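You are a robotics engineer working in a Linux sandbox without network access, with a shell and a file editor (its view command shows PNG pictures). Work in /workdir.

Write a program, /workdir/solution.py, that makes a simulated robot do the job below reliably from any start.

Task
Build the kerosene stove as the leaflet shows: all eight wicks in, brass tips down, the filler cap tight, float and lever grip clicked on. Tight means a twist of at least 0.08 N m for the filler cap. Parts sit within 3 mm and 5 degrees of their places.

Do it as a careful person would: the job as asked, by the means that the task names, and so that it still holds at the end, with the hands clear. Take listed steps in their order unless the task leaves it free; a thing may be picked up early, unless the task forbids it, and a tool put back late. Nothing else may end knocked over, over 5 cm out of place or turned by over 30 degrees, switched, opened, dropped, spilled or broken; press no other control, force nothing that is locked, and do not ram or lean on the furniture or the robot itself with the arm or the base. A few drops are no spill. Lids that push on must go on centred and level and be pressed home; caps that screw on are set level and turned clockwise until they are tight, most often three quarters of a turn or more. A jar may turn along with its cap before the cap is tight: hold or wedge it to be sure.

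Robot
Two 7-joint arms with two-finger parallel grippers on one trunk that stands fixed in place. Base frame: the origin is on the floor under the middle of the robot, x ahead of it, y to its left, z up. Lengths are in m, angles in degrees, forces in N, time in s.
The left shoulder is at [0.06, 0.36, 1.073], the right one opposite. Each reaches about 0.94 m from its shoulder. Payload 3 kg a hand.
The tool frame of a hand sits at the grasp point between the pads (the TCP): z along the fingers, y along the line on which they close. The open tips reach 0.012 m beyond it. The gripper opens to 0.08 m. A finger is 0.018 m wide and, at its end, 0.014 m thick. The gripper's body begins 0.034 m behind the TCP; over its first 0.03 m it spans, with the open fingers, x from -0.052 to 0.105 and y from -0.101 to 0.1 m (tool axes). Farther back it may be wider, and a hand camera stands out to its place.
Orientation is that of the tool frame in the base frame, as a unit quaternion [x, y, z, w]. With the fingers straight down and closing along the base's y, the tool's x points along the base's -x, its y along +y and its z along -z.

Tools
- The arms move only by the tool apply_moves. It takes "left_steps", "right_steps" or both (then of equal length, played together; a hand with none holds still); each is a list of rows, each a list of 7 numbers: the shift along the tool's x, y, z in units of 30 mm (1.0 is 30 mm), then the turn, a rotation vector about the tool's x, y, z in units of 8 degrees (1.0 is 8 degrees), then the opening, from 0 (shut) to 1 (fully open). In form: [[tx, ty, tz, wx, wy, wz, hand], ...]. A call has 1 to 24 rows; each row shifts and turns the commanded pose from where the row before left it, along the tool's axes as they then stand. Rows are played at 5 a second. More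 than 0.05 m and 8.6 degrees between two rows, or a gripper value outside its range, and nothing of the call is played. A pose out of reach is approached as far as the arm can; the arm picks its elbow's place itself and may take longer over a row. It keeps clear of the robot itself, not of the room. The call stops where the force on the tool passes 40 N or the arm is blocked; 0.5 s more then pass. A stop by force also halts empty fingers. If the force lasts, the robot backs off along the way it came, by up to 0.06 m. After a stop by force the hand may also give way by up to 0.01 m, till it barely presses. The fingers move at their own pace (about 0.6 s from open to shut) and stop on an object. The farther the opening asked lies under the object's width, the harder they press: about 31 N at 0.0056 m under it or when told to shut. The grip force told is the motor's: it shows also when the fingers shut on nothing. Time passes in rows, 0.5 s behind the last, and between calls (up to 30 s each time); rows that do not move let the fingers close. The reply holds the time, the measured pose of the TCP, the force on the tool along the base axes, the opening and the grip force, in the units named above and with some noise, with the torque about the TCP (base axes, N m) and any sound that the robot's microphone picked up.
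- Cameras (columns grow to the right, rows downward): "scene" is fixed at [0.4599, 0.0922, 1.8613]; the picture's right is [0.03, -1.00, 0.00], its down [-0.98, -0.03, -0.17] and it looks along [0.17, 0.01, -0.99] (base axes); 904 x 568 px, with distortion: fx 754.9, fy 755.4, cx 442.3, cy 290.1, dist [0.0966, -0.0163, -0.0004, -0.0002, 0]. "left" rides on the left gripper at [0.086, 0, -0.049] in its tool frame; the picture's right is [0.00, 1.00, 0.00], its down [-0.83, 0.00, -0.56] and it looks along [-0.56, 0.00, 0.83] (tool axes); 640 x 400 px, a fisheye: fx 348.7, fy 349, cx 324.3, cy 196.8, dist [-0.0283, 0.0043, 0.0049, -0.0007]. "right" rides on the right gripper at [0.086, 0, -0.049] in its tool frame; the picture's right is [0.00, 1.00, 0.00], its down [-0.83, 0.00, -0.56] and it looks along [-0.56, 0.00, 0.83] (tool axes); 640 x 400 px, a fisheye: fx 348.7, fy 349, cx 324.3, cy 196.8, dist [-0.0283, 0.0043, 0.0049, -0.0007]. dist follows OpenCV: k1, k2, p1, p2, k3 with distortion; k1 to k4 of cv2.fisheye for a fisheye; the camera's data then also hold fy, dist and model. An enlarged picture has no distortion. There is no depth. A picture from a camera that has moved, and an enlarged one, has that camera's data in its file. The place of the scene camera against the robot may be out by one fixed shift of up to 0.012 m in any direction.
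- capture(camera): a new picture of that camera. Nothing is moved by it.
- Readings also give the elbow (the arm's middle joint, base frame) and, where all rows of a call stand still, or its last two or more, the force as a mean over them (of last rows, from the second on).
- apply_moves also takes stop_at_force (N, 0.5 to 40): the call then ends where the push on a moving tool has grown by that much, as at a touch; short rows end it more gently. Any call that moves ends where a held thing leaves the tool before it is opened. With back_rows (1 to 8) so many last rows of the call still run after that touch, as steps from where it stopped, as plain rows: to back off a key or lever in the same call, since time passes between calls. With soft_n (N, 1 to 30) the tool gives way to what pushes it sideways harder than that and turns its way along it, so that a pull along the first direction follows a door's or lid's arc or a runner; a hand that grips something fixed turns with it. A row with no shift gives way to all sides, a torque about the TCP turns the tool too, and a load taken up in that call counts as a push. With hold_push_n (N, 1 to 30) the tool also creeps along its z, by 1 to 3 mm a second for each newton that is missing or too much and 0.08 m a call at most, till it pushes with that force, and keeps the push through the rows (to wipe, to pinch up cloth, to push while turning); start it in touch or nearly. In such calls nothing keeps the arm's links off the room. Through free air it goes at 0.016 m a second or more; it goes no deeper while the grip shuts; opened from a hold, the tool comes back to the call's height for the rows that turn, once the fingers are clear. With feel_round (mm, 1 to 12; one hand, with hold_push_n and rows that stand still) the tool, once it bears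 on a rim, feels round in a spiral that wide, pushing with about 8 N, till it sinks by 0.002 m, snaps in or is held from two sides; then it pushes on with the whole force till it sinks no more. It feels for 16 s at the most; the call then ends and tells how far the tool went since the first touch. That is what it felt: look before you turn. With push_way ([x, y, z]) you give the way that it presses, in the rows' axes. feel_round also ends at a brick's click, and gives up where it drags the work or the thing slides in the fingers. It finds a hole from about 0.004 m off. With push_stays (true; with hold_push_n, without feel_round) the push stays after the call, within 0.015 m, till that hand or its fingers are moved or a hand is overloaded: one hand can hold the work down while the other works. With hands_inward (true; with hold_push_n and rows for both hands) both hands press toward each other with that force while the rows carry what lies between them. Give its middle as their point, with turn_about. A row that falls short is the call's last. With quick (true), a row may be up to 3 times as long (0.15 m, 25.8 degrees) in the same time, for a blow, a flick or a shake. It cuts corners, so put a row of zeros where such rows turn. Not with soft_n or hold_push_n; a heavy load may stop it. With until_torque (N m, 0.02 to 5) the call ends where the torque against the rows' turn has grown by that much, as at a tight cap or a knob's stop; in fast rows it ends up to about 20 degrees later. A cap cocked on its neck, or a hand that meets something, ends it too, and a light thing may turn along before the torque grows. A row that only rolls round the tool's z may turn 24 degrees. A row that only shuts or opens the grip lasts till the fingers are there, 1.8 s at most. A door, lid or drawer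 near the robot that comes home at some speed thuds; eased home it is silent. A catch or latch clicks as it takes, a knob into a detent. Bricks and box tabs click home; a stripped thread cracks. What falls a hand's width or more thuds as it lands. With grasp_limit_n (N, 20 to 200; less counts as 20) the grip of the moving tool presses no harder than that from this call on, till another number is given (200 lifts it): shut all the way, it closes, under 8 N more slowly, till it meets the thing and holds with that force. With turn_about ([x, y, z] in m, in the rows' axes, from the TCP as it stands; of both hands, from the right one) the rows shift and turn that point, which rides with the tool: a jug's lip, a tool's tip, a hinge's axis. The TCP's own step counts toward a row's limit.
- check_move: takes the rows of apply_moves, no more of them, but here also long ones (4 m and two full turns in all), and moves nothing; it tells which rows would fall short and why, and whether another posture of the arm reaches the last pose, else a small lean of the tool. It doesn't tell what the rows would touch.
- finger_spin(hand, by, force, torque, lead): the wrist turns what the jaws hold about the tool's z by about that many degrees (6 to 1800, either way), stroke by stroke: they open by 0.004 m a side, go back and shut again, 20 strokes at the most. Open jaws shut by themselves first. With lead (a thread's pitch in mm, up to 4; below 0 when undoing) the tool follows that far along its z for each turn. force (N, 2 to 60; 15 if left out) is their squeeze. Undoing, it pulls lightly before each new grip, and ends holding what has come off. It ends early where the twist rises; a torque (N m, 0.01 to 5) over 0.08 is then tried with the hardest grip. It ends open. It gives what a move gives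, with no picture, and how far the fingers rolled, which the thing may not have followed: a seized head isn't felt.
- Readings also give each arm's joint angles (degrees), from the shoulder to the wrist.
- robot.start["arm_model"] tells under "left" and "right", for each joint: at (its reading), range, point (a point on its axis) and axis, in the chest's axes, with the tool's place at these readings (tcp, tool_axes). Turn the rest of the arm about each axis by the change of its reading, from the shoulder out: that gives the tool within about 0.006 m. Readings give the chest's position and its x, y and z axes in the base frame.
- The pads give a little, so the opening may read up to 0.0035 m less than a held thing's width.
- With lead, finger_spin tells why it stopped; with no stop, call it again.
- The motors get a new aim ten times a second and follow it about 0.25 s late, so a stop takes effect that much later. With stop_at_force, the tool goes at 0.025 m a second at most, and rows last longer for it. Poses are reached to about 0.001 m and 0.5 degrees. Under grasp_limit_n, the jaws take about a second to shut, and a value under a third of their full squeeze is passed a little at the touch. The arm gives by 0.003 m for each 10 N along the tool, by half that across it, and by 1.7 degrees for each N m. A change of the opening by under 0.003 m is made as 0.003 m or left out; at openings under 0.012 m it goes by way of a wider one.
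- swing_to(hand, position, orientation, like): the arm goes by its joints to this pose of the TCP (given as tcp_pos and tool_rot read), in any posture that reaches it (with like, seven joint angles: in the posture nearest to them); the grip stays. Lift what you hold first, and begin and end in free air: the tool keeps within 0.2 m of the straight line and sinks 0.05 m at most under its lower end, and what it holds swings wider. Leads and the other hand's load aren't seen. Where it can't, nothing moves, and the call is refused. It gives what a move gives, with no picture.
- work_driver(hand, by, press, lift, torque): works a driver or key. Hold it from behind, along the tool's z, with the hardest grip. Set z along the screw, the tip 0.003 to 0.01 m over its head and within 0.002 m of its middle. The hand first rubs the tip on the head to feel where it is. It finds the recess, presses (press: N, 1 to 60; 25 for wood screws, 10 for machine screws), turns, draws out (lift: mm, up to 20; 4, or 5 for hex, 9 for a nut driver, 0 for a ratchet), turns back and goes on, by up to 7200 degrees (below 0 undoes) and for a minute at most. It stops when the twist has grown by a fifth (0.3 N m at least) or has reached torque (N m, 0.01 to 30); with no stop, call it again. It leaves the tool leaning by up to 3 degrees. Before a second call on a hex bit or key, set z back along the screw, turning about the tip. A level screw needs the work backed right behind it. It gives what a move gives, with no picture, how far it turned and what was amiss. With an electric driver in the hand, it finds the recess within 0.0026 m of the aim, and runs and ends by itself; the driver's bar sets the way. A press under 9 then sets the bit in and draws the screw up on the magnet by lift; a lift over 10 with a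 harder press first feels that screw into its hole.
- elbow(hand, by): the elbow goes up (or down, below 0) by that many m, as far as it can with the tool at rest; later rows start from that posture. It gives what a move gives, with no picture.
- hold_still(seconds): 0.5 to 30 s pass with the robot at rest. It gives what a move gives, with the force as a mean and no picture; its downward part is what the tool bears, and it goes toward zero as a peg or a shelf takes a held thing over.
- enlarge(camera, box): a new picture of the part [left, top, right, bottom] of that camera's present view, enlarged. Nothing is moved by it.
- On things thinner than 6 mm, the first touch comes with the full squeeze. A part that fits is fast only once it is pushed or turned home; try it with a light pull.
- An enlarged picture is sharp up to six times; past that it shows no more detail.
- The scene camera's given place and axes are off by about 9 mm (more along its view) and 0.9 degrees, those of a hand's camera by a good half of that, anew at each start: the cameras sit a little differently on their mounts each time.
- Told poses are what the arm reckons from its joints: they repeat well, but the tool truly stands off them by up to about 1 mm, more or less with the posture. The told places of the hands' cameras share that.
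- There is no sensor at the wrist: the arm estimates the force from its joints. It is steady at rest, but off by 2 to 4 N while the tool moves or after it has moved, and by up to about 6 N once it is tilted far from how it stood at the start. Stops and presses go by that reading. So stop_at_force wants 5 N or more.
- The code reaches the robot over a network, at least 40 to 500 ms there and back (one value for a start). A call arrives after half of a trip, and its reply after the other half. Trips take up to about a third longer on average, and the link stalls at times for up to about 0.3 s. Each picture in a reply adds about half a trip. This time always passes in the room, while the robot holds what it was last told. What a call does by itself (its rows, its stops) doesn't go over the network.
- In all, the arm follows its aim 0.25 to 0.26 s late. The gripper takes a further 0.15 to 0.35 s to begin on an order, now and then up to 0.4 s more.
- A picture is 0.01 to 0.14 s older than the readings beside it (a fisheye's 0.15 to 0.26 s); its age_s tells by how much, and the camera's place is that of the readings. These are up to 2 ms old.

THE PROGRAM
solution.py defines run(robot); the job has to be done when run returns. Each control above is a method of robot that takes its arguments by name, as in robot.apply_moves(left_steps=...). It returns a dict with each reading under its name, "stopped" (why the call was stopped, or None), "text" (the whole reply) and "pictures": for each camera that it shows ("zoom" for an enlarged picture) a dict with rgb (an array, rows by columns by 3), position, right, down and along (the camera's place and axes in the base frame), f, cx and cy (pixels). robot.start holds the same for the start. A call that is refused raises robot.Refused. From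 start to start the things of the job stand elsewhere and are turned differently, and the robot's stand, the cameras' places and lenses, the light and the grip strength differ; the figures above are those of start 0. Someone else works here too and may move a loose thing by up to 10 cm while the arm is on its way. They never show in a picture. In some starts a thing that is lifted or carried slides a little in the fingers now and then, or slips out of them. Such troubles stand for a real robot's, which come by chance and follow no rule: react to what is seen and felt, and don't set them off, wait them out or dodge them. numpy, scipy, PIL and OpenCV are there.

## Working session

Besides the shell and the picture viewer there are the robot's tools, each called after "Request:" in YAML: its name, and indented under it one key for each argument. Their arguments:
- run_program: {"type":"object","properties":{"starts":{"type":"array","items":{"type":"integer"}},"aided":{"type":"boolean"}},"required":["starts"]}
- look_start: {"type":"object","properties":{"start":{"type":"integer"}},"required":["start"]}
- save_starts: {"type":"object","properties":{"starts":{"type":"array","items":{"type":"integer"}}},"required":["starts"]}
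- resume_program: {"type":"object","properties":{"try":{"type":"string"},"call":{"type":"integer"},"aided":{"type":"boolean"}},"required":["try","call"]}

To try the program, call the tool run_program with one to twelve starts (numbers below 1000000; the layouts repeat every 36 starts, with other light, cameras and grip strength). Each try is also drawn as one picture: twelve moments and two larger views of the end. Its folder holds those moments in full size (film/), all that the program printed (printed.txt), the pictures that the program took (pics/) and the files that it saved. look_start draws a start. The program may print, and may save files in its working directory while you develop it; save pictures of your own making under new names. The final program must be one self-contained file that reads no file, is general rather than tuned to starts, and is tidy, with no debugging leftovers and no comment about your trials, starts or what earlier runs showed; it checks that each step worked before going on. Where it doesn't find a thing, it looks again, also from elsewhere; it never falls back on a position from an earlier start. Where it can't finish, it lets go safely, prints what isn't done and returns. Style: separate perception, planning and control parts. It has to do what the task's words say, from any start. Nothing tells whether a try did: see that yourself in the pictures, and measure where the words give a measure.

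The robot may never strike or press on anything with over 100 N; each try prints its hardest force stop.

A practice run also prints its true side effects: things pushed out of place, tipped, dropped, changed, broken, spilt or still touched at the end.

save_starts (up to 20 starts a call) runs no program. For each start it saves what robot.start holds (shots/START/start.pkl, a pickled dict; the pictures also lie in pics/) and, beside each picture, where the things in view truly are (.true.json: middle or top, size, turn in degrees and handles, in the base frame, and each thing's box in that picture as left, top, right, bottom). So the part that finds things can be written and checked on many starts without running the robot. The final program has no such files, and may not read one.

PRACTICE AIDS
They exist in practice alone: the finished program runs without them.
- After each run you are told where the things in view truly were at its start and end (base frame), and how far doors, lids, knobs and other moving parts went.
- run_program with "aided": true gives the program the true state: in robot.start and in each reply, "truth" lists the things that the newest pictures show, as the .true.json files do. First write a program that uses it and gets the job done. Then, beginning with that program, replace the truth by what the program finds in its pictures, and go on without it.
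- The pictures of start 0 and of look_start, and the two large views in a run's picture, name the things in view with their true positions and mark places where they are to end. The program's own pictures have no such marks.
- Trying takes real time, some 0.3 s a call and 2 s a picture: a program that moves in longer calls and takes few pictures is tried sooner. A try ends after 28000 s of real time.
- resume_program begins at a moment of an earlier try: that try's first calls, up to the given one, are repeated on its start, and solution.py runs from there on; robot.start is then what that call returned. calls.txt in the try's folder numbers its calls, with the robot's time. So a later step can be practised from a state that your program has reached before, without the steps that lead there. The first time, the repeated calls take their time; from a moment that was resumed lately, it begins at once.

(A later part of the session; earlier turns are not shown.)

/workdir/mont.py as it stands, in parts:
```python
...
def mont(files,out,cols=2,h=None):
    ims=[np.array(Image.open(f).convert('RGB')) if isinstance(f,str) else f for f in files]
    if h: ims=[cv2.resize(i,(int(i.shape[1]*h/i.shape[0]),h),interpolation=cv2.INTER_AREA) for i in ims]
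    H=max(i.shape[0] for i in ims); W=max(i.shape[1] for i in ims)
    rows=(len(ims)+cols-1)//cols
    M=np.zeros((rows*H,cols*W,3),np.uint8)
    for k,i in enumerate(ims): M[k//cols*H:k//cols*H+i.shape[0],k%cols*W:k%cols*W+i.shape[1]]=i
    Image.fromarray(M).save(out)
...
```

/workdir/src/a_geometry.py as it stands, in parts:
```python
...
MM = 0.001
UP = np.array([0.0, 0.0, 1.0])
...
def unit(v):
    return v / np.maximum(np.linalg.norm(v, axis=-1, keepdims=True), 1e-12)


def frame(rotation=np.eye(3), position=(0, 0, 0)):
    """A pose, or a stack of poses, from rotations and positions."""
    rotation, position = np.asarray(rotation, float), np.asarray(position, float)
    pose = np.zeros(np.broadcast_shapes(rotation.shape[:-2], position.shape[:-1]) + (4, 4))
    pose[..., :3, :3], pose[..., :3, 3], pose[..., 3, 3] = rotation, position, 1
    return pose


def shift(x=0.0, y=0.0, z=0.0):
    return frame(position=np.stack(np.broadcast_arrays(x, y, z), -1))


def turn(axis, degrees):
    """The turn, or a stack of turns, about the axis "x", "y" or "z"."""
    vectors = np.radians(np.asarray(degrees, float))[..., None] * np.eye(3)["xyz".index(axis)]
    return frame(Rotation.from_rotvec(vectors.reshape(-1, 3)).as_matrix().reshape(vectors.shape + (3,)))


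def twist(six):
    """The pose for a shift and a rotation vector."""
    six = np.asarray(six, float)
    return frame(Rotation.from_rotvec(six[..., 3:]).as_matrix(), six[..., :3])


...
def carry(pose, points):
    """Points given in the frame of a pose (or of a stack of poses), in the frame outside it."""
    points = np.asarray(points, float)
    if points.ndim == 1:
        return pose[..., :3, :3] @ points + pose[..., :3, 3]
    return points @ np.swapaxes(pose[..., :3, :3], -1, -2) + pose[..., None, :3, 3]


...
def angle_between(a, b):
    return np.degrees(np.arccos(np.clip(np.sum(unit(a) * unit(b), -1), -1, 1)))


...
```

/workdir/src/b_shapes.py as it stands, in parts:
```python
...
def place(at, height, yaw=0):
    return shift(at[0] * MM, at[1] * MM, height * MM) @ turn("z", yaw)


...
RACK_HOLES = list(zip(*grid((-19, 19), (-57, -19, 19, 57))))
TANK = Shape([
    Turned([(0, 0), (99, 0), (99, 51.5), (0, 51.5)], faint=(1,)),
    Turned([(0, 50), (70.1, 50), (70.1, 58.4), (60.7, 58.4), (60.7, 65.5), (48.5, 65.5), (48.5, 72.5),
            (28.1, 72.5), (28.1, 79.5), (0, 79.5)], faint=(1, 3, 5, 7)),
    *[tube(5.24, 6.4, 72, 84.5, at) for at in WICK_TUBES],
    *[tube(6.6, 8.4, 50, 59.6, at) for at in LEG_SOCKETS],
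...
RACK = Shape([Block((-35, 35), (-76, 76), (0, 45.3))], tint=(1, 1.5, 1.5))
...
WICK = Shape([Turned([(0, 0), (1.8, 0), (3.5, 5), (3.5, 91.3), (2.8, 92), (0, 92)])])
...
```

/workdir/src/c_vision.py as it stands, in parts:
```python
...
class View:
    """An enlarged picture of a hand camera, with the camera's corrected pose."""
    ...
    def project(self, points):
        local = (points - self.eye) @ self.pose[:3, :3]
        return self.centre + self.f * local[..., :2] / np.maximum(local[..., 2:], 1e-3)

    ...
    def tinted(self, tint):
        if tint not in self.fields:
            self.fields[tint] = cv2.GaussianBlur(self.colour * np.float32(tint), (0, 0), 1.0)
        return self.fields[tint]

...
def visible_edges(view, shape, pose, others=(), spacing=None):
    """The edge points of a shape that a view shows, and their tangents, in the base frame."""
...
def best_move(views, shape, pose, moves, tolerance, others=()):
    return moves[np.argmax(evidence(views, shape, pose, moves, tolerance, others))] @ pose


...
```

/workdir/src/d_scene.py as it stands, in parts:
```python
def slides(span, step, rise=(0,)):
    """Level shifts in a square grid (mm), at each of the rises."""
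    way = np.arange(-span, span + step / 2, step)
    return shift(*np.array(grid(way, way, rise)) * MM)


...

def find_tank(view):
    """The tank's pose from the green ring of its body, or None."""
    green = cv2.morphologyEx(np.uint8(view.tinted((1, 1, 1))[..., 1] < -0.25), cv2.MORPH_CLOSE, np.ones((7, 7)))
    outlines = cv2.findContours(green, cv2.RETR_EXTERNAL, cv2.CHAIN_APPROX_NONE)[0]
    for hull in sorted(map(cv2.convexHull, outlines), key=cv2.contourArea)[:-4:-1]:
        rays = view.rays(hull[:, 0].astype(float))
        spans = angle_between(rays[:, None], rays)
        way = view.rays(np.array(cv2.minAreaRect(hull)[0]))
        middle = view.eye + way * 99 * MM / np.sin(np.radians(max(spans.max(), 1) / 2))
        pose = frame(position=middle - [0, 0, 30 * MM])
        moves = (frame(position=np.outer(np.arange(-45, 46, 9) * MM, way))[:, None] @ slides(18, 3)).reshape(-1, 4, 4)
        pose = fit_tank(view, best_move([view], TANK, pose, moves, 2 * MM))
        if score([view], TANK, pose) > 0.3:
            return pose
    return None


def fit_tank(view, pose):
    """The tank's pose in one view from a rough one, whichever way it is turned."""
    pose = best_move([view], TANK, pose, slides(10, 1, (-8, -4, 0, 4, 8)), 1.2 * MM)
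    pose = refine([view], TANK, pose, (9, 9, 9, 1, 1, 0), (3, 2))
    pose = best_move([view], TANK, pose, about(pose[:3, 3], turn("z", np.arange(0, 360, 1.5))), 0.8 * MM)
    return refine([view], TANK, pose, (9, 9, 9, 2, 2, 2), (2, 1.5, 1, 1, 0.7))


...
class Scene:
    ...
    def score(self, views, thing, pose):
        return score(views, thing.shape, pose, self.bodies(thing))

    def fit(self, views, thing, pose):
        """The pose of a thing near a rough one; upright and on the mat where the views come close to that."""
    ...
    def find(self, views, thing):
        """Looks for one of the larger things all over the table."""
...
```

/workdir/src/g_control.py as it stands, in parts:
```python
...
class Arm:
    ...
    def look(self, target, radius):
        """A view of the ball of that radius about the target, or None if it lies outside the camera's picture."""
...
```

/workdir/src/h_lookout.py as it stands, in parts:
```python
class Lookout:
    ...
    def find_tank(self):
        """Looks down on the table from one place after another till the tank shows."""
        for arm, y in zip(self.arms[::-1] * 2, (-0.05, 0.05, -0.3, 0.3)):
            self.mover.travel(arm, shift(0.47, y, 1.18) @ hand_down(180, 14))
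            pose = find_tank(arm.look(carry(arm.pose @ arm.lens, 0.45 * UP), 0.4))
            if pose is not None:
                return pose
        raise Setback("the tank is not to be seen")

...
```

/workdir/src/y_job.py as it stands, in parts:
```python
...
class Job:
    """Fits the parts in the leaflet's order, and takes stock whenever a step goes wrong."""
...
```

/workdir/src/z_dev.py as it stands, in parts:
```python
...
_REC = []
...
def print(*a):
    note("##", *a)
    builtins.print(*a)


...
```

```bash
cd /workdir && cat src/y_job.py src/z_dev.py; cat tools.py; cat mont.py
```

```text
class Fitter:
    """Takes, carries, sets down, presses and screws."""

    def __init__(self, scene, planner, mover, lookout):
        self.scene, self.planner, self.mover, self.lookout = scene, planner, mover, lookout

    def above(self, arm, goal, gap=0.018):
        """The pose over a goal in which the fingers and their load are clear of all beneath."""
        points = fingers(arm.width).skin(6 * MM)
        if arm.load:
            points = np.vstack([points, carry(inverse(arm.grasp), arm.load.shape.skin(6 * MM))])
        return self.planner.hover(goal, points, self.scene.pillars(arm.load), gap)

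    def over(self, arm, goal, part):
        """The pose over a goal in which the fingertips are above a part."""
        top = carry(part.pose, part.shape.skin())[:, 2].max()
        return raised(goal, max(top + 0.018 - carry(goal, fingers(arm.width).skin())[:, 2].min(), 0.01))

    def lower(self, arm, goal, force=12):
        """Goes straight down to a goal in stages, each of which mends the last one's error; False at a touch."""
        height = arm.pose[2, 3] - goal[2, 3]
        stages = [rise for rise in (height - 4 * MM, height - 14 * MM, 5 * MM) if rise >= 5 * MM]
        return all(arm.glide(raised(goal, rise), SLOW, stop_at_force=force) for rise in (*sorted(stages)[::-1], 0))

    def rise(self, arm, pose):
        """Goes straight up to the height of a pose."""
        if not arm.glide(raised(arm.pose, max(pose[2, 3] - arm.pose[2, 3], 0)), SLOW * 1.5):
            raise Setback(f"the {arm.hand} arm was stopped: {arm.stopped}")

    def take(self, move):
        arm, part, kind = move.arm, move.part, move.part.kind
        arm.set_jaws((kind.width + kind.play[0]) * MM)
        hover = self.over(arm, move.pick, part)
        self.mover.travel(arm, hover, move.pick)
        if not self.lower(arm, self.lookout.confirm(arm, part) @ move.pick):
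            self.planner.shunned.append((arm, move.pick))
            raise Setback(f"the hand met something on its way down to the {part.name}")
        arm.set_jaws(0)
        if not holds(arm, kind):
            raise Setback(f"the fingers did not close on the {part.name}")
        arm.load, arm.grasp = part, move.grasp
        self.rise(arm, self.above(arm, arm.pose))

    def bring(self, move):
        """Takes the held part to over its target; gives the pose of the tool that sets it there."""
        arm, part, goal = move.arm, move.part, move.target @ move.grasp
        for _ in range(4):
            self.mover.travel(arm, self.above(arm, goal, 0.014), goal)
            if not holds(arm, part.kind):
                raise Setback(f"the {part.name} has slipped from the fingers")
            if move.final:
                self.lookout.confirm_tank(arm, self.scene.seat(part))
            self.lookout.check_load(arm)
            targets, costs = seatings(part, self.scene.seat(part)) if move.final else (move.target[None], 0)
            swing = np.linalg.norm((targets @ arm.grasp - goal)[:, :3, :3], axis=(1, 2))
            option = self.planner.placing(arm, part, arm.grasp, targets, costs + 10 * swing)
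            if option is None:
                raise Setback(f"the {part.name} cannot be set down as it is held")
            strayed, goal = np.abs((option.pose - goal)[:3] * [0.03, 0.03, 0.03, 1]).max(), option.pose
            if strayed < 3 * MM:
                return goal
        raise Setback(f"the {part.name} does not keep still in the fingers")

    def let_go(self, arm):
        part, arm.load = arm.load, None
        arm.set_jaws((part.kind.width + part.kind.play[1]) * MM)
        self.rise(arm, self.over(arm, arm.pose, part))

    def press(self, arm, depth, force):
        """Presses down slowly, by `depth` and what the arm gives, till the force is reached; True at a click."""
        start, steps = arm.pose, np.arange(1, depth / MM + 0.35 * force + 2) * MM
        arm.follow(raised(start, -steps), stop_at_force=force)
        DBG("pressed", (arm.pose - start)[:3, 3] / MM, arm.force, arm.heard)
        return bool(arm.heard)

    def poke(self, part, force):
        """Presses a part home with the shut fingertips; gives the arm and whether it clicked."""
        top = carry(part.pose, part.shape.height * UP)
        depth = max(top[2] - carry(self.scene.seat(part), part.shape.height * UP)[2], 0)
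        option = self.planner.poke(part, top - depth * UP)
        if option is None:
            raise Setback(f"no finger gets at the {part.name}")
        arm, touch = option.arm, raised(option.pose, depth)
        arm.set_jaws(0)
        self.mover.travel(arm, raised(touch, 0.02), option.pose)
        self.lower(arm, raised(touch, 3 * MM))
        clicked = self.press(arm, depth + 3 * MM, force)
        self.rise(arm, raised(touch, 0.03))
        arm.set_jaws(0.05)
        return arm, clicked

    def screw(self, part):
        """Turns a cap clockwise, stroke by stroke, till it is tight; gives the arm."""
        option, arc = self.planner.stroke(part)
        if option is None:
            raise Setback(f"no hand can turn the {part.name}")
        arm, start, kind, axis = option.arm, option.pose, part.kind, self.scene.seat(part)[:3, 3]
        forward = about(axis, turn("z", -np.arange(5, arc + 1, 5))) @ start
        arm.set_jaws((kind.width + kind.play[1]) * MM)
        self.mover.travel(arm, self.over(arm, start, part), forward[-1])
        if not self.lower(arm, start):
            raise Setback(f"the hand met something on its way down to the {part.name}")
        for count in range(int(900 / arc)):
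            arm.set_jaws(0)
            if not holds(arm, kind):
                raise Setback(f"the fingers did not close on the {part.name}")
            arm.settle()
            before = arm.torque[2]
            arm.follow(raised(forward, -0.1 * MM * np.arange(len(forward))), start, until_torque=0.25)
            tight = arm.stopped
            arm.settle()
            DBG("stroke", count, heading(arm.pose) - heading(start), before, arm.torque, arm.force, tight)
            arm.set_jaws((kind.width + kind.play[1]) * MM)
            if tight:
                self.rise(arm, self.over(arm, arm.pose, part))
                return arm
            arm.glide(start)
        raise Setback(f"the {part.name} does not get tight")

    def shove(self, move):
        arm, part = move.arm, move.part
        arm.set_jaws(move.width)
        self.mover.travel(arm, self.over(arm, move.start, part), move.start)
        if not self.lower(arm, move.start):
            self.planner.shunned.append((arm, move.start))
            raise Setback(f"the hand met something on its way down to the {part.name}")
        arm.glide(frame(position=move.move + PUSH_GAP * unit(move.move)) @ move.start, 4 * MM, stop_at_force=10)
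        pushed = (arm.pose - move.start)[:3, 3] * [1, 1, 0] - PUSH_GAP * unit(move.move)
        arm.glide(frame(position=-2 * MM * unit(move.move)) @ arm.pose, SLOW)
        self.rise(arm, self.over(arm, arm.pose, part))
        part.pose = frame(position=pushed) @ part.pose


def holds(arm, kind):
    """Whether the opening is what it is with a part of that kind between the pads."""
    return max(kind.width - 3.5, 0.4 * kind.width) < arm.width / MM < kind.width + 2.5


class Job:
    """Fits the parts in the leaflet's order, and takes stock whenever a step goes wrong."""

    def __init__(self, robot):
        self.arms = [Arm(robot, hand) for hand in HANDS]
        self.scene = Scene()
        self.planner = Planner(self.scene, self.arms)
        self.mover = Mover(self.arms, self.planner)
        self.lookout = Lookout(self.scene, self.planner, self.mover)
        self.fitter = Fitter(self.scene, self.planner, self.mover, self.lookout)

    def advance(self, part):
        """Makes one move toward fitting a part."""
        move = self.planner.next_move(part)
        DBG("move", part, move)
        if move is None:
            raise Setback(f"there is no way to take the {part.name} to its place")
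        if isinstance(move, Shove):
            self.fitter.shove(move)
            return self.find_again(part)
        arm = move.arm
        self.fitter.take(move)
        goal = self.fitter.bring(move)
        if not self.fitter.lower(arm, goal) and arm.pose[2, 3] - goal[2, 3] > 4 * MM:
            raise Setback(f"the {move.part.name} meets something on its way down")
        if not move.final:
            self.fitter.let_go(arm)
            return self.find_again(move.part)
        height = part.pose[2, 3] - self.scene.seat(part)[2, 3]
        clicked = part.kind.fixing == "click" and self.fitter.press(arm, height, 28)
        self.fitter.let_go(arm)
        self.finish(arm, part, clicked, height + 0.012)

    def finish(self, arm, part, clicked, highest):
        """Makes sure that a part which was let go over its seat is home."""
        offset, leaning = self.lookout.check_seat(arm, part, highest)
        if part.kind.fixing == "screw":
            arm = self.fitter.screw(part)
            offset, leaning = self.lookout.check_seat(arm, part, highest)
        elif part.kind.fixing == "click" and not clicked or part.shape is WICK and offset[2] > 1.5 * MM:
            arm, clicked = self.fitter.poke(part, 32 if part.kind.fixing else 12)
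            offset, leaning = self.lookout.check_seat(arm, part, highest)
        DBG("done", part.name, (offset / MM).round(1), leaning.round(1), clicked)
        part.fitted = True

    def find_again(self, part):
        """Looks where a part has come to lie that was set down or pushed."""
        if part.small:
            found = self.lookout.inspect(part, part.middle)
        else:
            found = self.scene.choose(self.lookout.close_views(part, part.middle), part, [part.pose], 0.45)
        if not found:
            raise Setback(f"the {part.name} is not where it was left")

    def build(self):
        self.lookout.get_bearings()
        self.lookout.take_stock()
        for part in self.scene.parts:
            for _ in range(10):
                if not part.fitted:
                    try:
                        self.advance(part)
                    except Replan as reason:
                        print(reason)
        for arm in self.arms:
            self.mover.rest(arm)


def run(robot):
    Job(robot).build()


# ---------------------------------------------------------------- development only
import os, pickle, time, json, builtins, traceback, sys
cv2.setNumThreads(1)
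_LOG = open("log.txt", "w")
_REC = []
TRUTH = {}


def note(*a):
    builtins.print(*a, file=_LOG, flush=True)


def print(*a):
    note("##", *a)
    builtins.print(*a)


def six(p):
    return (untwist(p) * [1e3, 1e3, 1e3, 57.3, 57.3, 57.3]).round(1).tolist()


NAMES = {"wick": "stove wick", "float": "oil float"}


def vs_truth(part, pose):
    seen = TRUTH.get(NAMES.get(part.name, part.name))
    if not seen or pose is None:
        return ""
    m = carry(pose, part.shape.middle)
    t = min(seen[max(seen)], key=lambda t: np.linalg.norm(m - t["centre"]))
    return f"[true{max(seen) - len(_REC) + 1}: err {((m - t['centre']) * 1e3).round(1).tolist()} tilt {t['tilt']} vs {lean(pose):.1f}]"


def tl(p):
    return f"{heading(p):.0f}/{np.degrees(np.arcsin(p[2, 0])):.0f}"


def DBG(*a):
    r = lambda v: np.round(v, 2).tolist()
    if isinstance(a[0], Thing):
        thing, scores, poses = a
        if thing.shape is not WICK or thing.pose is None:
            note("FOUND", thing.name, r(scores), [round(float(lean(p))) for p in poses], None if thing.pose is None else r(thing.middle * 1e3), vs_truth(thing, thing.pose))
    elif a[0] == "calibrated":
        note("CAL", a[1], six(a[2]), six(a[3]), r(a[4] * 1e3), a[5] is not None)
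    elif a[0] in ("confirm", "tank", "held", "seat"):
        thing, pose, value = a[1:4]
        d = "" if pose is None else f"moved {np.round((carry(pose, thing.shape.middle) - thing.middle) * 1e3, 1).tolist()} by {angle_between(pose[:3, 2], thing.pose[:3, 2]):.1f} yaw {wrapped(heading(pose) - heading(thing.pose)):.1f}"
        note(a[0].upper(), thing.name, r(value), a[4:], d, vs_truth(thing, pose))
    elif a[0] == "move":
        m = a[2]
        note("MOVE", a[1].name, m and (f"SHOVE {m.arm.hand} {m.cost:.1f} {r(m.move * 1e3)} {tl(m.start)} w{m.width}" if isinstance(m, Shove) else f"{m.part.name} {m.arm.hand} {m.cost:.1f} {tl(m.pick)}>{tl(m.target @ m.grasp)} final={m.final}"))
    else:
        note(a[0].upper(), *[r(v) if isinstance(v, (np.ndarray, float)) else v for v in a[1:]])


class Tap:
    def __init__(self, robot):
        self._r, self.start, self.Refused, self._t = robot, robot.start, robot.Refused, time.process_time()
        _REC.append(("start", {}, robot.start))

    def __getattr__(self, name):
        def call(**kw):
            cpu = time.process_time() - self._t
            try:
                r = getattr(self._r, name)(**kw)
            except self.Refused as e:
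                note(len(_REC), name, "REFUSED", e)
                _REC.append((name, kw, "refused"))
                raise
            slim = dict(r)
            if r.get("pictures"):
                slim["pictures"] = {k: dict(p, rgb=cv2.imencode(".png", p["rgb"], [cv2.IMWRITE_PNG_COMPRESSION, 1])[1]) for k, p in r["pictures"].items()}
            _REC.append((name, kw, slim))
            for t in r.get("truth") or []:
                TRUTH.setdefault(t["name"], {})[len(_REC)] = TRUTH.get(t["name"], {}).get(len(_REC), []) + [t]
            h = kw.get("hand") or kw.get("camera") or ("left" if "left_steps" in kw else "right")
            opts = {k: v for k, v in kw.items() if not k.endswith("_steps") and k not in ("hand", "camera", "position", "orientation", "like", "seconds")}
            text = ""
            if name in ("apply_moves", "swing_to"):
                T = frame(Rotation.from_quat(r[h + "_tool_rot"]).as_matrix(), r[h + "_tcp_pos"])
                text = f"n{len(kw.get(h + '_steps', []))} t{r['t']} {r[h + '_tcp_pos']} yaw{heading(T):.0f} tilt{np.degrees(np.arcsin(T[2, 0])):.0f} q{np.round(r[h + '_joint angles']).astype(int).tolist()} F{r[h + '_wrist_force']} Tz{r[h + '_torque'][2]} w{r[h + '_gripper_width']}"
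            if name == "check_move":
                text = str({k: v for k, v in r.items() if "short" in k})[:400]
            if name != "hold_still" and (name != "check_move" or len(text) > 2):
                note(" ", len(_REC) - 1, name[:5], h[0], opts or "", text, ("STOP " + r["stopped"][:150]) if r.get("stopped") else "", ("HEARD " + str(r["heard"])) if r.get("heard") else "", f"cpu{cpu:.1f}" if cpu > 1 else "")
            self._t = time.process_time()
            return r
        return call


_run = run


def run(robot):
    try:
        _run(Tap(robot))
    except Exception:
        note(traceback.format_exc())
        builtins.print(traceback.format_exc()[-700:])
    finally:
        pickle.dump(_REC, open("rec.pkl", "wb"))
        builtins.print("cpu", round(time.process_time()))
import pickle,glob,numpy as np,cv2,sys
from mont import mont
def load_src(*names):
    g={}
    exec(''.join(open(f).read() for f in sorted(glob.glob('/workdir/src/*.py')) if not names or f.split('/')[-1][0] in names),g); return g
def overlay(g,view,items,others=(),scale=1,crop=None):
    im=cv2.resize(view.rgb,None,fx=scale,fy=scale,interpolation=cv2.INTER_CUBIC).copy()
    for shape,pose in items:
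        P,T=g['visible_edges'](view,shape,pose,others)
        for u in view.project(P):
            q=np.round((u+0.5)*scale-0.5).astype(int); im[q[1]:q[1]+2,q[0]:q[0]+2]=(0,255,255)
    return im
def keep(g,run):
    K=pickle.load(open(f'/workdir/runs/{run}/keep.pkl','rb')); out={}
    def unpack(v,hand):
            return g['View'](v,v['tool'],LENS,MOUNTS.get((run,hand),K[hand,'mount'][0]),v['width'])
        if isinstance(v,tuple): return tuple(unpack(a,hand) for a in v)
        return v
    return {k:unpack(v,k[0] if isinstance(k,tuple) else 'right') for k,v in K.items()}
def six(p):
    from scipy.spatial.transform import Rotation
    return np.round(np.r_[p[:3,3]*1e3,np.degrees(Rotation.from_matrix(p[:3,:3]).as_rotvec())],2).tolist()
RUNS={2:'011_start2',13:'011_start13',10:'010_start10',33:'010_start33'}
def fit_dims(g,make,dims,cases,freedom,rounds=(1.5,1,.7,.5,.4),hold=()):
    """cases: list of [views, pose, extra]; make(dims, extra)->Shape; coordinate search on dims, refitting poses."""
    dims=dict(dims); MM=.001
    for reach in rounds:
        for c in cases: c[1]=g['refine'](c[0],make(dims,c[2]),c[1],freedom,[reach,reach],others=c[3] if len(c)>3 else ())
        for k in dims:
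            if k in hold: continue
            best=None
            for d in np.linspace(-1,1,9)*reach:
                q=dict(dims); q[k]+=d; s=0
                for c in cases:
                    sh=make(q,c[2])
                    for v in c[0]:
                        pts,tg=g['visible_edges'](v,sh,c[1],c[3] if len(c)>3 else ())
                        if len(pts)<5: continue
                        nr,w=g['nearest_edges'](v,sh.tint,pts,tg,reach*MM*.6); m=np.sum((pts-v.eye)*nr,1)
                        s+=np.mean(w*np.exp(-(m/max(reach*MM*.3,.5*np.median(v.pixel_size(pts))))**2))
                s-=1e-3*abs(d)
                if best is None or s>best[0]: best=(s,q)
            dims=best[1]
    return {k:round(float(v),2) for k,v in dims.items()}

from scipy.spatial.transform import Rotation as _R
LENS=np.eye(4); LENS[:3,:3]=_R.from_matrix(np.array([[0,1,0],[-0.8272,0,-0.5618],[-0.5618,0,0.8272]]).T).as_matrix(); LENS[:3,3]=(.086,0,-.049)
import os
MOUNTS=pickle.load(open('/workdir/tmp/mounts.pkl','rb')) if os.path.exists('/workdir/tmp/mounts.pkl') else {}
import sys,numpy as np,cv2
from PIL import Image
def mont(files,out,cols=2,h=None):
    ims=[np.array(Image.open(f).convert('RGB')) if isinstance(f,str) else f for f in files]
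    if h: ims=[cv2.resize(i,(int(i.shape[1]*h/i.shape[0]),h),interpolation=cv2.INTER_AREA) for i in ims]
    H=max(i.shape[0] for i in ims); W=max(i.shape[1] for i in ims)
    rows=(len(ims)+cols-1)//cols
    M=np.zeros((rows*H,cols*W,3),np.uint8)
    for k,i in enumerate(ims): M[k//cols*H:k//cols*H+i.shape[0],k%cols*W:k%cols*W+i.shape[1]]=i
    Image.fromarray(M).save(out)
if __name__=='__main__':
    a=sys.argv; mont(a[3:],'/workdir/tmp/m.png',int(a[1]),int(a[2]) or None)
```

```bash
cd /workdir && cat runs/012_start16/log.txt | cut -c1-220 | head -150; ls runs/012_start16 runs/012_start16/pics | head -80
```

```text
  1 apply l  n8 t2.3 [0.4404, 0.4601, 1.1001] yaw135 tilt-12 q[4, -34, -21, 147, -2, 59, -58] F[-0.3, -1.0, -0.6] Tz0.16 w0.0801   
  3 apply r  n6 t4.3 [0.4702, -0.0493, 1.18] yaw180 tilt14 q[22, -1, 12, 102, 8, 91, 33] F[0.8, -0.6, -1.0] Tz-0.11 w0.0801   
  5 enlar r {'box': [71, 0, 578, 400]}    
  6 apply r  n11 t9.5 [0.4397, -0.4606, 1.0988] yaw-135 tilt-12 q[12, -36, -28, 147, -7, 59, -54] F[-0.8, -1.6, 2.6] Tz-0.09 w0.0801   cpu1.0
  8 apply l  n11 t12.7 [0.4704, 0.0498, 1.181] yaw-180 tilt14 q[12, -1, 21, 102, 8, 91, 33] F[-2.2, 0.2, 1.0] Tz0.06 w0.0801   
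  10 enlar l {'box': [71, 0, 578, 400]}    
  11 apply l  n11 t17.9 [0.4402, 0.4602, 1.1003] yaw135 tilt-12 q[4, -34, -20, 147, -1, 59, -58] F[-0.4, -1.2, 0.2] Tz0.23 w0.0801   
  13 apply r  n8 t20.4 [0.4699, -0.2994, 1.181] yaw180 tilt14 q[10, -17, -2, 119, 1, 92, 8] F[1.3, -0.4, -0.1] Tz0.05 w0.0801   
  15 enlar r {'box': [71, 0, 578, 400]}    
  16 apply r  n1 t23.0 [0.47, -0.2993, 1.1807] yaw180 tilt14 q[10, -17, -2, 119, 1, 92, 8] F[1.4, -0.7, 0.3] Tz0.08 w0.0801   
  18 apply r  n9 t26.5 [0.6588, -0.0936, 1.0201] yaw-150 tilt-2 q[18, 20, 6, 99, -2, 59, -5] F[-2.7, -0.3, -0.2] Tz0.06 w0.0801   
  20 enlar r {'box': [180, 0, 468, 281]}    
  21 enlar r {'box': [113, 137, 545, 400]}    
  23 apply r  n17 t34.0 [0.7369, -0.1025, 1.0047] yaw-30 tilt10 q[7, 33, 20, 85, -22, 59, -116] F[-0.4, -0.8, -0.2] Tz-0.09 w0.0801   
  25 enlar r {'box': [183, 65, 469, 352]}    
  27 apply r  n6 t38.0 [0.6595, -0.0773, 1.0217] yaw0 tilt22 q[2, 16, 25, 113, -28, 36, -134] F[-0.8, 0.3, 1.6] Tz-0.29 w0.0801   
  29 enlar r {'box': [182, 11, 466, 296]}    
CAL right [-3.7, 2.9, -1.4, 0.5, -0.2, -0.3] [690.2, -79.9, 750.3, 0.0, 0.0, -0.3] 0.35 True
  30 apply l  n1 t40.6 [0.4403, 0.4599, 1.1008] yaw135 tilt-12 q[4, -34, -20, 147, -1, 59, -58] F[-1.0, 1.3, 0.1] Tz0.17 w0.0801   
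  31 apply r  n19 t45.2 [0.4404, -0.4599, 1.0987] yaw-135 tilt-12 q[-20, -32, 1, 147, 13, 60, -70] F[-1.2, -1.7, 0.0] Tz-0.11 w0.0801   
  33 apply l  n14 t48.8 [0.657, -0.061, 1.0199] yaw150 tilt-2 q[29, 35, 9, 76, -6, 67, 8] F[-0.9, 0.2, 0.4] Tz0.04 w0.0801   
  35 enlar l {'box': [181, 0, 469, 281]}    
  36 enlar l {'box': [110, 139, 537, 400]}    
  38 apply l  n13 t54.6 [0.7307, -0.01, 0.9894] yaw60 tilt-2 q[16, 48, 22, 60, -15, 74, -85] F[-0.1, -0.7, 0.8] Tz0.08 w0.0801   
  40 enlar l {'box': [178, 54, 469, 345]}    
  42 apply l  n7 t58.8 [0.66, -0.0966, 1.0195] yaw30 tilt22 q[28, 38, 19, 75, -36, 66, -93] F[0.0, 0.5, 0.3] Tz0.3 w0.0801   
  44 enlar l {'box': [182, 12, 467, 297]}    
CAL left [-4.3, -3.2, 1.9, 0.6, 0.1, -0.1] [690.5, -78.9, 749.8, 0.0, 0.0, -0.3] 0.31 True
  46 apply l  n6 t62.6 [0.6139, 0.0282, 1.1096] yaw60 tilt22 q[23, 18, 16, 90, -28, 77, -74] F[-1.3, 0.1, -0.9] Tz0.2 w0.0801   
  48 enlar l {'box': [263, 164, 553, 400]}    
  49 enlar l {'box': [158, 0, 495, 334]}    
  50 enlar l {'box': [78, 0, 390, 166]}    
  52 apply l  n7 t66.7 [0.6207, 0.2676, 1.1104] yaw90 tilt22 q[10, 5, 6, 106, -22, 76, -67] F[-1.3, -0.7, 0.1] Tz0.06 w0.0801   
  54 enlar l {'box': [183, 187, 471, 400]}    
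  55 enlar l {'box': [159, 0, 495, 335]}    
  56 apply l  n9 t70.9 [0.4397, 0.4605, 1.0997] yaw135 tilt-12 q[-5, -33, -13, 148, 4, 59, -63] F[-0.4, 0.1, 0.7] Tz0.24 w0.0801   
  58 apply r  n14 t74.5 [0.6103, -0.1918, 1.1092] yaw-45 tilt22 q[0, -1, 22, 117, -24, 58, -101] F[-1.7, 0.2, -0.3] Tz-0.07 w0.0801   
  60 enlar r {'box': [302, 0, 609, 191]}    
  61 enlar r {'box': [161, 0, 496, 329]}    
  62 enlar r {'box': [65, 135, 357, 400]}    
  64 apply r  n7 t78.6 [0.6128, -0.4312, 1.1105] yaw-60 tilt22 q[-11, -6, 8, 123, -23, 52, -111] F[-2.5, -1.8, -1.2] Tz0.03 w0.0801   
  66 enlar r {'box': [161, 0, 496, 330]}    
  67 enlar r {'box': [100, 161, 390, 400]}    
FOUND mat [0.71] [0] [634.36, -80.37, 750.35] 
FOUND wick block [0.61, 0.16, 0.2, 0.18, 0.2, 0.19] [0, 0, 0, 0, 0, 0] [541.65, 127.08, 773.0] 
FOUND pot stand [0.81] [0] [722.43, 255.08, 820.25] [true1: err [-0.6, -0.9, -0.8] tilt 0 vs 0.0]
FOUND heat jacket [0.81, 0.27] [0, 0] [694.09, -478.6, 791.35] [true1: err [0.1, -0.6, -0.7] tilt 0 vs 0.0]
FOUND outer sleeve [0.83] [0] [720.55, -270.63, 793.85] [true1: err [0.6, -0.6, -0.2] tilt 0 vs 0.0]
FOUND flame plate [0.82, 0.38, 0.32, 0.45] [0, 7, 0, 3] [503.59, -362.26, 760.35] [true1: err [0.6, 0.7, -0.7] tilt 0 vs 0.0]
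FOUND inner sleeve [0.77, 0.12, 0.18, 0.25, 0.25, 0.24] [0, 0, 0, 3, 0, 0] [482.05, -84.73, 795.35] [true1: err [-0.9, 0.3, -0.7] tilt 0 vs 0.0]
FOUND wick [0.34] [5] None 
FOUND wick [0.35] [6] None 
FOUND wick [0.34] [5] None 
FOUND wick [0.35] [6] None 
FOUND wick [0.34] [5] None 
FOUND wick [0.35] [6] None 
FOUND wick [0.34] [5] None 
FOUND wick [0.35] [6] None 
FOUND wick [0.34] [5] None 
FOUND wick [0.35] [6] None 
  68 apply r  n12 t112.3 [0.4395, -0.4599, 1.1] yaw-135 tilt-12 q[-20, -32, 1, 147, 14, 60, -70] F[-0.8, -0.5, 1.1] Tz-0.21 w0.0801   cpu29.1
  70 apply l  n9 t114.9 [0.5538, 0.157, 1.0819] yaw120 tilt-2 q[11, -3, 10, 121, 2, 61, -39] F[-1.8, 0.6, 0.6] Tz0.1 w0.0801   
  72 enlar l {'box': [124, 146, 386, 400]}    
  73 enlar l {'box': [160, 0, 497, 337]}    
  74 enlar l {'box': [258, 0, 625, 188]}    
  76 apply l  n7 t119.1 [0.5179, 0.3848, 1.0664] yaw135 tilt10 q[0, -11, 0, 130, -8, 68, -42] F[-1.3, -0.4, 1.4] Tz0.23 w0.0801   
  78 enlar l {'box': [84, 195, 352, 400]}    
  79 enlar l {'box': [157, 71, 494, 400]}    
  80 apply l  n5 t122.5 [0.4401, 0.4604, 1.099] yaw135 tilt-12 q[-3, -33, -14, 147, 3, 59, -63] F[0.2, 0.3, -0.8] Tz-0.04 w0.0801   
  82 apply r  n6 t125.2 [0.5503, -0.3161, 1.0837] yaw-120 tilt-2 q[-12, -11, 16, 129, 5, 60, -59] F[-1.0, -0.5, 1.3] Tz-0.13 w0.0801   
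  84 enlar r {'box': [38, 0, 401, 182]}    
  85 enlar r {'box': [163, 0, 498, 330]}    
  86 enlar r {'box': [271, 143, 532, 400]}    
  88 apply r  n6 t130.0 [0.504, -0.5044, 1.0846] yaw-150 tilt-2 q[-26, -15, 7, 134, 4, 60, -51] F[-1.0, -1.6, 1.3] Tz-0.04 w0.0801   
  90 enlar r {'box': [161, 0, 496, 327]}    
  91 enlar r {'box': [324, 93, 599, 368]}    
FOUND wick [0.41] [0] None 
FOUND wick [0.41] [0] None 
FOUND wick [0.42] [0] None 
FOUND wick [0.41] [0] None 
FOUND wick [0.42] [0] None 
FOUND wick [0.41] [0] None 
FOUND wick [0.42] [0] None 
Traceback (most recent call last):
  File "solution.py", line 1911, in run
    _run(Tap(robot))
    ~~~~^^^^^^^^^^^^
  File "solution.py", line 1812, in run
    Job(robot).build()
    ~~~~~~~~~~~~~~~~^^
  File "solution.py", line 1799, in build
    self.lookout.take_stock()
    ~~~~~~~~~~~~~~~~~~~~~~~^^
  File "solution.py", line 1541, in take_stock
    raise Setback("not to be seen: " + ", ".join(missing))
<run_path>.Setback: not to be seen: wick, wick, lever grip, filler cap, float

runs/012_start16:
calls.txt
film
film.png
log.txt
pics
printed.txt
rec.pkl
solution.py

runs/012_start16/pics:
000_left.json
000_left.png
000_right.json
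000_right.png
000_scene.json
000_scene.png
006_zoom.json
006_zoom.png
012_zoom.json
012_zoom.png
018_zoom.json
018_zoom.png
024_zoom.json
024_zoom.png
025_zoom.json
025_zoom.png
031_zoom.json
031_zoom.png
036_zoom.json
036_zoom.png
043_zoom.json
043_zoom.png
044_zoom.json
044_zoom.png
050_zoom.json
050_zoom.png
054_zoom.json
054_zoom.png
059_zoom.json
059_zoom.png
060_zoom.json
060_zoom.png
061_zoom.json
061_zoom.png
066_zoom.json
066_zoom.png
067_zoom.json
067_zoom.png
073_zoom.json
073_zoom.png
074_zoom.json
074_zoom.png
075_zoom.json
075_zoom.png
080_zoom.json
080_zoom.png
081_zoom.json
081_zoom.png
087_zoom.json
087_zoom.png
088_zoom.json
088_zoom.png
089_zoom.json
089_zoom.png
094_zoom.json
094_zoom.png
095_zoom.json
095_zoom.png
101_zoom.json
101_zoom.png
102_zoom.json
102_zoom.png
103_zoom.json
103_zoom.png
107_zoom.json
107_zoom.png
108_zoom.json
108_zoom.png
```

```bash
cd /workdir && python - <<'EOF'
s=open('src/z_dev.py').read()
s=s.replace('''            _REC.append((name, kw, slim))
''','''            _REC.append((name, kw, slim))
            _STATE[len(_REC) - 1] = snapshot()
''')
s=s.replace('''class Tap:''','''_JOB, _STATE = [], {}
_job_init = Job.__init__


def _init(self, robot):
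    _job_init(self, robot)
    _JOB.append(self)


Job.__init__ = _init


def all_things(scene):
    return [scene.tank, scene.rack, scene.mat, *scene.parts]


def snapshot():
    if not _JOB:
        return None
    job = _JOB[-1]
    things = all_things(job.scene)
    return dict(things=[(None if t.pose is None else t.pose.copy(), t.fitted) for t in things], unseen=job.scene.unseen,
                arms=[(a.mount.copy(), a.offset.copy(), things.index(a.load) if a.load else None, a.grasp, a.lens, a.opening) for a in job.arms])


def restore(job, state):
    things = all_things(job.scene)
    for t, (pose, fitted) in zip(things, state["things"]):
        t.pose, t.fitted = pose, fitted
    job.scene.unseen = state["unseen"]
    for a, (mount, offset, load, grasp, lens, opening) in zip(job.arms, state["arms"]):
        a.mount, a.offset, a.load, a.grasp, a.lens, a.opening = mount, offset, None if load is None else things[load], grasp, lens, opening


class Tap:''')
s=s.replace('''        pickle.dump(_REC, open("rec.pkl", "wb"))
''','''        pickle.dump(_REC, open("rec.pkl", "wb"))
        pickle.dump(_STATE, open("state.pkl", "wb"))
''')
s=s.replace('_LOG = open("log.txt", "w")','_LOG = sys.stdout if "OFFLINE" in globals() else open("log.txt", "w")')
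open('src/z_dev.py','w').write(s)
EOF
cat > rep.py <<'EOF'
"""Offline access to a run: R=Run('013_start16'); R.at(i) puts the job in its state at call i; R.view(i) is the picture of call i."""
import os; os.environ.setdefault('OMP_NUM_THREADS','1')
import pickle,glob,numpy as np,cv2,sys,types
from mont import mont
g={'OFFLINE':1,'__name__':'sol'}
sys.modules['sol']=types.ModuleType('sol'); g=sys.modules['sol'].__dict__; g['OFFLINE']=1
exec(''.join(open(f).read() for f in sorted(glob.glob('/workdir/src/*.py'))),g)
globals().update({k:v for k,v in g.items() if not k.startswith('_') and k!='print'})
np.set_printoptions(precision=2,suppress=True,linewidth=160)
class Run:
    def __init__(s,name):
        s.dir=glob.glob(f'/workdir/runs/{name}*')[0]
        s.rec=pickle.load(open(s.dir+'/rec.pkl','rb'))
        s.states=pickle.load(open(s.dir+'/state.pkl','rb')) if os.path.exists(s.dir+'/state.pkl') else {}
        s.start=s.rec[0][2]; s.job=Job(s); s.scene=s.job.scene; s.arms=s.job.arms; s.planner=s.job.planner
    def part(s,name,k=0): return [p for p in all_things(s.scene) if name in p.name][k]
    def read(s,i):
        while not (isinstance(s.rec[i][2],dict) and 'left_tcp_pos' in s.rec[i][2]): i-=1
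        for a in s.arms: a.read(s.rec[i][2])
    def at(s,i):
        if i in s.states: restore(s.job,s.states[i])
        s.read(i)
    def picture(s,i):
        p=dict(s.rec[i][2]['pictures']['zoom']); p['rgb']=cv2.imdecode(p['rgb'],-1); return p
    def view(s,i):
        a=s.arms[s.rec[i][1]['camera']=='right']; s.read(i)
        return View(s.picture(i),a.pose,a.lens,a.mount,a.width)
    def pics(s,a=0,b=10**6): return [i for i,r in enumerate(s.rec) if r[0]=='enlarge' and a<=i<=b and r[2]!='refused']
    def truth(s,name,upto=10**6):
        for r in s.rec[:upto+1][::-1]:
            ts=[t for t in (r[2].get('truth') or []) if name in t['name']] if isinstance(r[2],dict) else []
            if ts: return ts
def overlay(view,items,others=(),scale=1):
    im=cv2.resize(view.rgb,None,fx=scale,fy=scale,interpolation=cv2.INTER_CUBIC).copy()
    for shape,pose in items:
        P,T=visible_edges(view,shape,pose,others)
        for u in view.project(P):
            q=np.round((u+0.5)*scale-0.5).astype(int); im[q[1]:q[1]+2,q[0]:q[0]+2]=(0,255,255)
    return im
def show(ims,cols=3,h=None): mont(ims,'/workdir/tmp/m.png',cols,h)
EOF
cat > u1.py <<'EOF'
from rep import *
R=Run('012')
d=np.array([1e-3]*3+[np.pi/180]*3)
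R.arms[1].mount=twist(np.array([-3.7, 2.9, -1.4, 0.5, -0.2, -0.3])*d)
R.arms[0].mount=twist(np.array([-4.3, -3.2, 1.9, 0.6, 0.1, -0.1])*d)
R.arms[0].offset=np.array([-.3,-1,.5])*1e-3
show([R.picture(i)['rgb'] for i in (5,10,15,48,49,73)],3,420)
EOF
python u1.py
```

```text
(no output)
```

View /workdir/tmp/m.png

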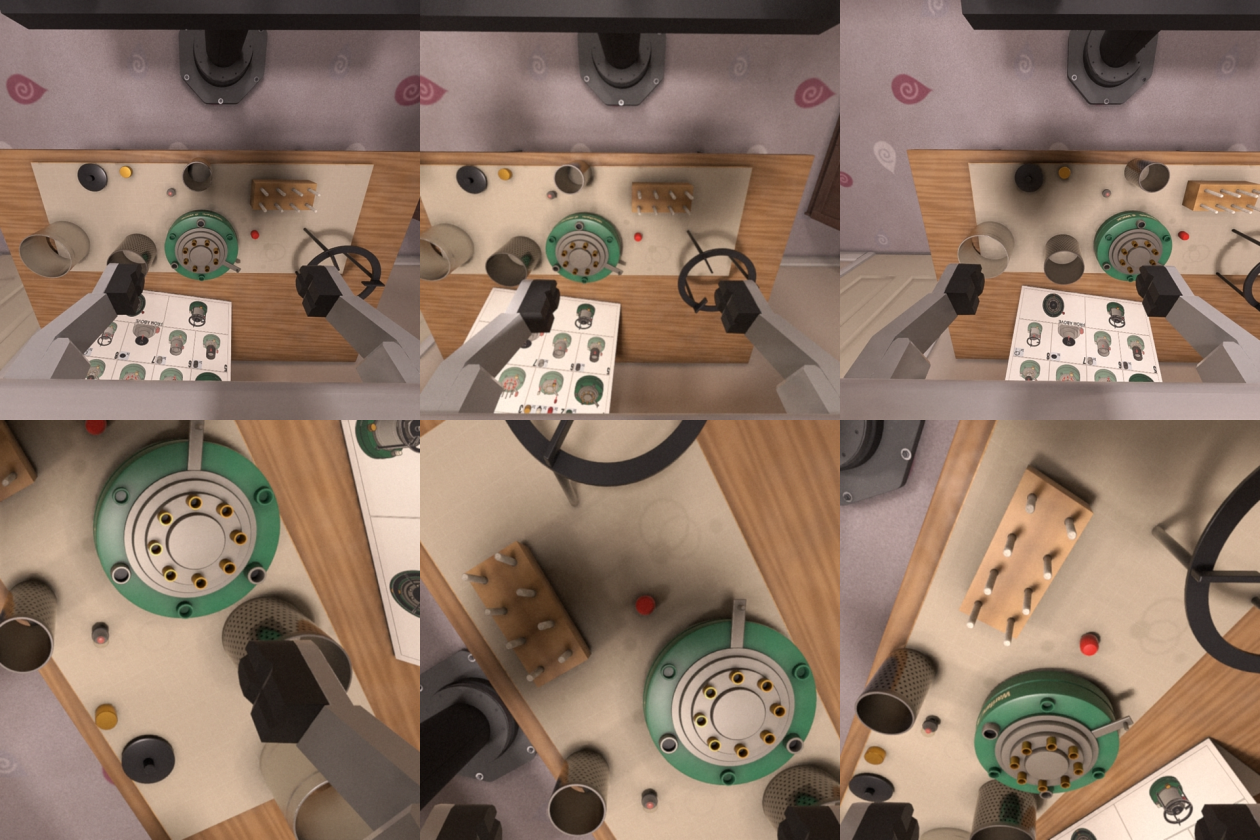

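```bash
cd /workdir && python - <<'EOF'
s=open('src/d_scene.py').read()
a=s.index('def find_tank(view):'); b=s.index('def fit_tank')
s=s[:a]+'''def green_rings(view):
    """Where the middle of the tank would be for each of the largest green patches in a view."""
    green = cv2.morphologyEx(np.uint8(view.tinted((1, 1, 1))[..., 1] < -0.25), cv2.MORPH_CLOSE, np.ones((7, 7)))
    outlines, middles = cv2.findContours(green, cv2.RETR_EXTERNAL, cv2.CHAIN_APPROX_NONE)[0], []
    for hull in sorted(map(cv2.convexHull, outlines), key=cv2.contourArea)[:-4:-1]:
        rays = view.rays(hull[:, 0].astype(float))
        span = max(angle_between(rays[:, None], rays).max(), 1)
        middles.append(view.eye + view.rays(np.array(cv2.minAreaRect(hull)[0])) * 99 * MM / np.sin(np.radians(span / 2)))
    return middles


def find_tank(view):
    """The tank's pose in a view that it mostly fills, or None."""
    for middle in green_rings(view)[:1]:
        pose = frame(position=middle - 30 * MM * UP)
        deeper = frame(position=np.outer(np.arange(-45, 46, 9) * MM, unit(middle - view.eye)))
        pose = fit_tank(view, best_move([view], TANK, pose, (deeper[:, None] @ slides(18, 3)).reshape(-1, 4, 4), 2 * MM))
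        if score([view], TANK, pose) > 0.3:
            return pose
    return None


'''+s[b:]
open('src/d_scene.py','w').write(s)
s=open('src/h_lookout.py').read()
s=s.replace('''            pose = find_tank(arm.look(carry(arm.pose @ arm.lens, 0.45 * UP), 0.4))
            if pose is not None:
                return pose
''','''            for middle in green_rings(arm.look(carry(arm.pose @ arm.lens, 0.45 * UP), 0.4)):
                view = arm.look(middle, 0.15)
                pose = view and find_tank(view)
                if pose is not None:
                    return pose
''')
open('src/h_lookout.py','w').write(s)
EOF
cat > u1.py <<'EOF'
from rep import *
R=Run('012')
d=np.array([1e-3]*3+[np.pi/180]*3)
for i in (5,10,15): print(np.array(green_rings(R.view(i))))
R.arms[1].mount=twist(np.array([-3.7, 2.9, -1.4, 0.5, -0.2, -0.3])*d)
R.arms[0].mount=twist(np.array([-4.3, -3.2, 1.9, 0.6, 0.1, -0.1])*d)
R.arms[0].offset=np.array([-.3,-1,.5])*1e-3
V=[R.view(i) for i in R.pics(46,67)]; V2=[R.view(i) for i in R.pics(68,100)]
S=R.scene; S.tank.pose=shift(.6902,-.0799,.7503)@turn('z',-.3)
S.find(V,S.mat); S.find(V,S.rack)
for t in R.truth('wick'): print(t['name'],t['centre'],t['tilt'])
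for at in RACK_HOLES:
    p=S.rack.pose@place(at,0); w=R.part('wick',1)
    print(p[:3,3]*1e3,[round(S.score(v,w,p),2) for v in (V,V2)],[round(S.score(v,w,S.fit(v,w,p)),2) for v in (V,V2)],[round(S.score(v,w,shift(.012,.012)@p),2) for v in (V,V2)])
items=[(WICK,S.rack.pose@place(at,0)) for at in RACK_HOLES]+[(RACK,S.rack.pose)]
def crop(v,im):
    u=v.project(S.rack.middle).astype(int)*2; return im[max(u[1]-330,0):u[1]+330,max(u[0]-300,0):u[0]+300]
show([crop(v,overlay(v,items,[(RACK,S.rack.pose)],2)) for v in (R.view(49),R.view(73))],2)
EOF
python u1.py
```

```text
[[ 0.8   0.01  0.55]
 [ 0.86 -0.21  0.46]
 [ 0.9  -0.08  0.64]]
[[ 0.81 -0.05  0.56]
 [ 0.86 -0.28  0.48]
 [ 0.92 -0.13  0.62]]
[[ 0.68 -0.07  0.77]
 [ 1.31  0.19  0.15]]
FOUND mat [0.71] [0] [634.26, -80.46, 750.3] 
FOUND wick block [0.61, 0.16, 0.21, 0.18, 0.2, 0.19] [0, 0, 0, 0, 0, 0] [541.64, 126.92, 772.95] 
stove wick [0.521, 0.182, 0.797] 0
stove wick [0.559, 0.182, 0.797] 0
stove wick [0.521, 0.144, 0.797] 0
stove wick [0.559, 0.144, 0.797] 0
stove wick [0.521, 0.106, 0.797] 0
stove wick [0.559, 0.106, 0.797] 0
stove wick [0.521, 0.068, 0.797] 0
stove wick [0.559, 0.068, 0.797] 0
[522.56  69.95 750.3 ] [np.float64(0.2), np.float64(0.24)] [np.float64(0.6), np.float64(0.53)] [np.float64(-0.02), np.float64(0.05)]
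[522.61 107.95 750.3 ] [np.float64(0.14), np.float64(0.19)] [np.float64(0.55), np.float64(0.62)] [np.float64(0.04), np.float64(0.04)]
[522.67 145.95 750.3 ] [np.float64(0.15), np.float64(0.04)] [np.float64(0.35), np.float64(0.58)] [np.float64(0.06), np.float64(0.04)]
[522.72 183.95 750.3 ] [np.float64(0.22), np.float64(-0.06)] [np.float64(0.36), np.float64(0.63)] [np.float64(-0.05), np.float64(0.01)]
[560.56  69.9  750.3 ] [np.float64(0.17), np.float64(0.25)] [np.float64(0.65), np.float64(0.61)] [np.float64(-0.02), np.float64(0.09)]
[560.61 107.9  750.3 ] [np.float64(0.14), np.float64(0.29)] [np.float64(0.69), np.float64(0.55)] [np.float64(0.12), np.float64(0.15)]
[560.67 145.9  750.3 ] [np.float64(0.14), np.float64(0.2)] [np.float64(0.59), np.float64(0.42)] [np.float64(0.13), np.float64(0.08)]
[560.72 183.9  750.3 ] [np.float64(0.08), np.float64(0.08)] [np.float64(0.64), np.float64(0.1)] [np.float64(0.17), np.float64(0.04)]
```

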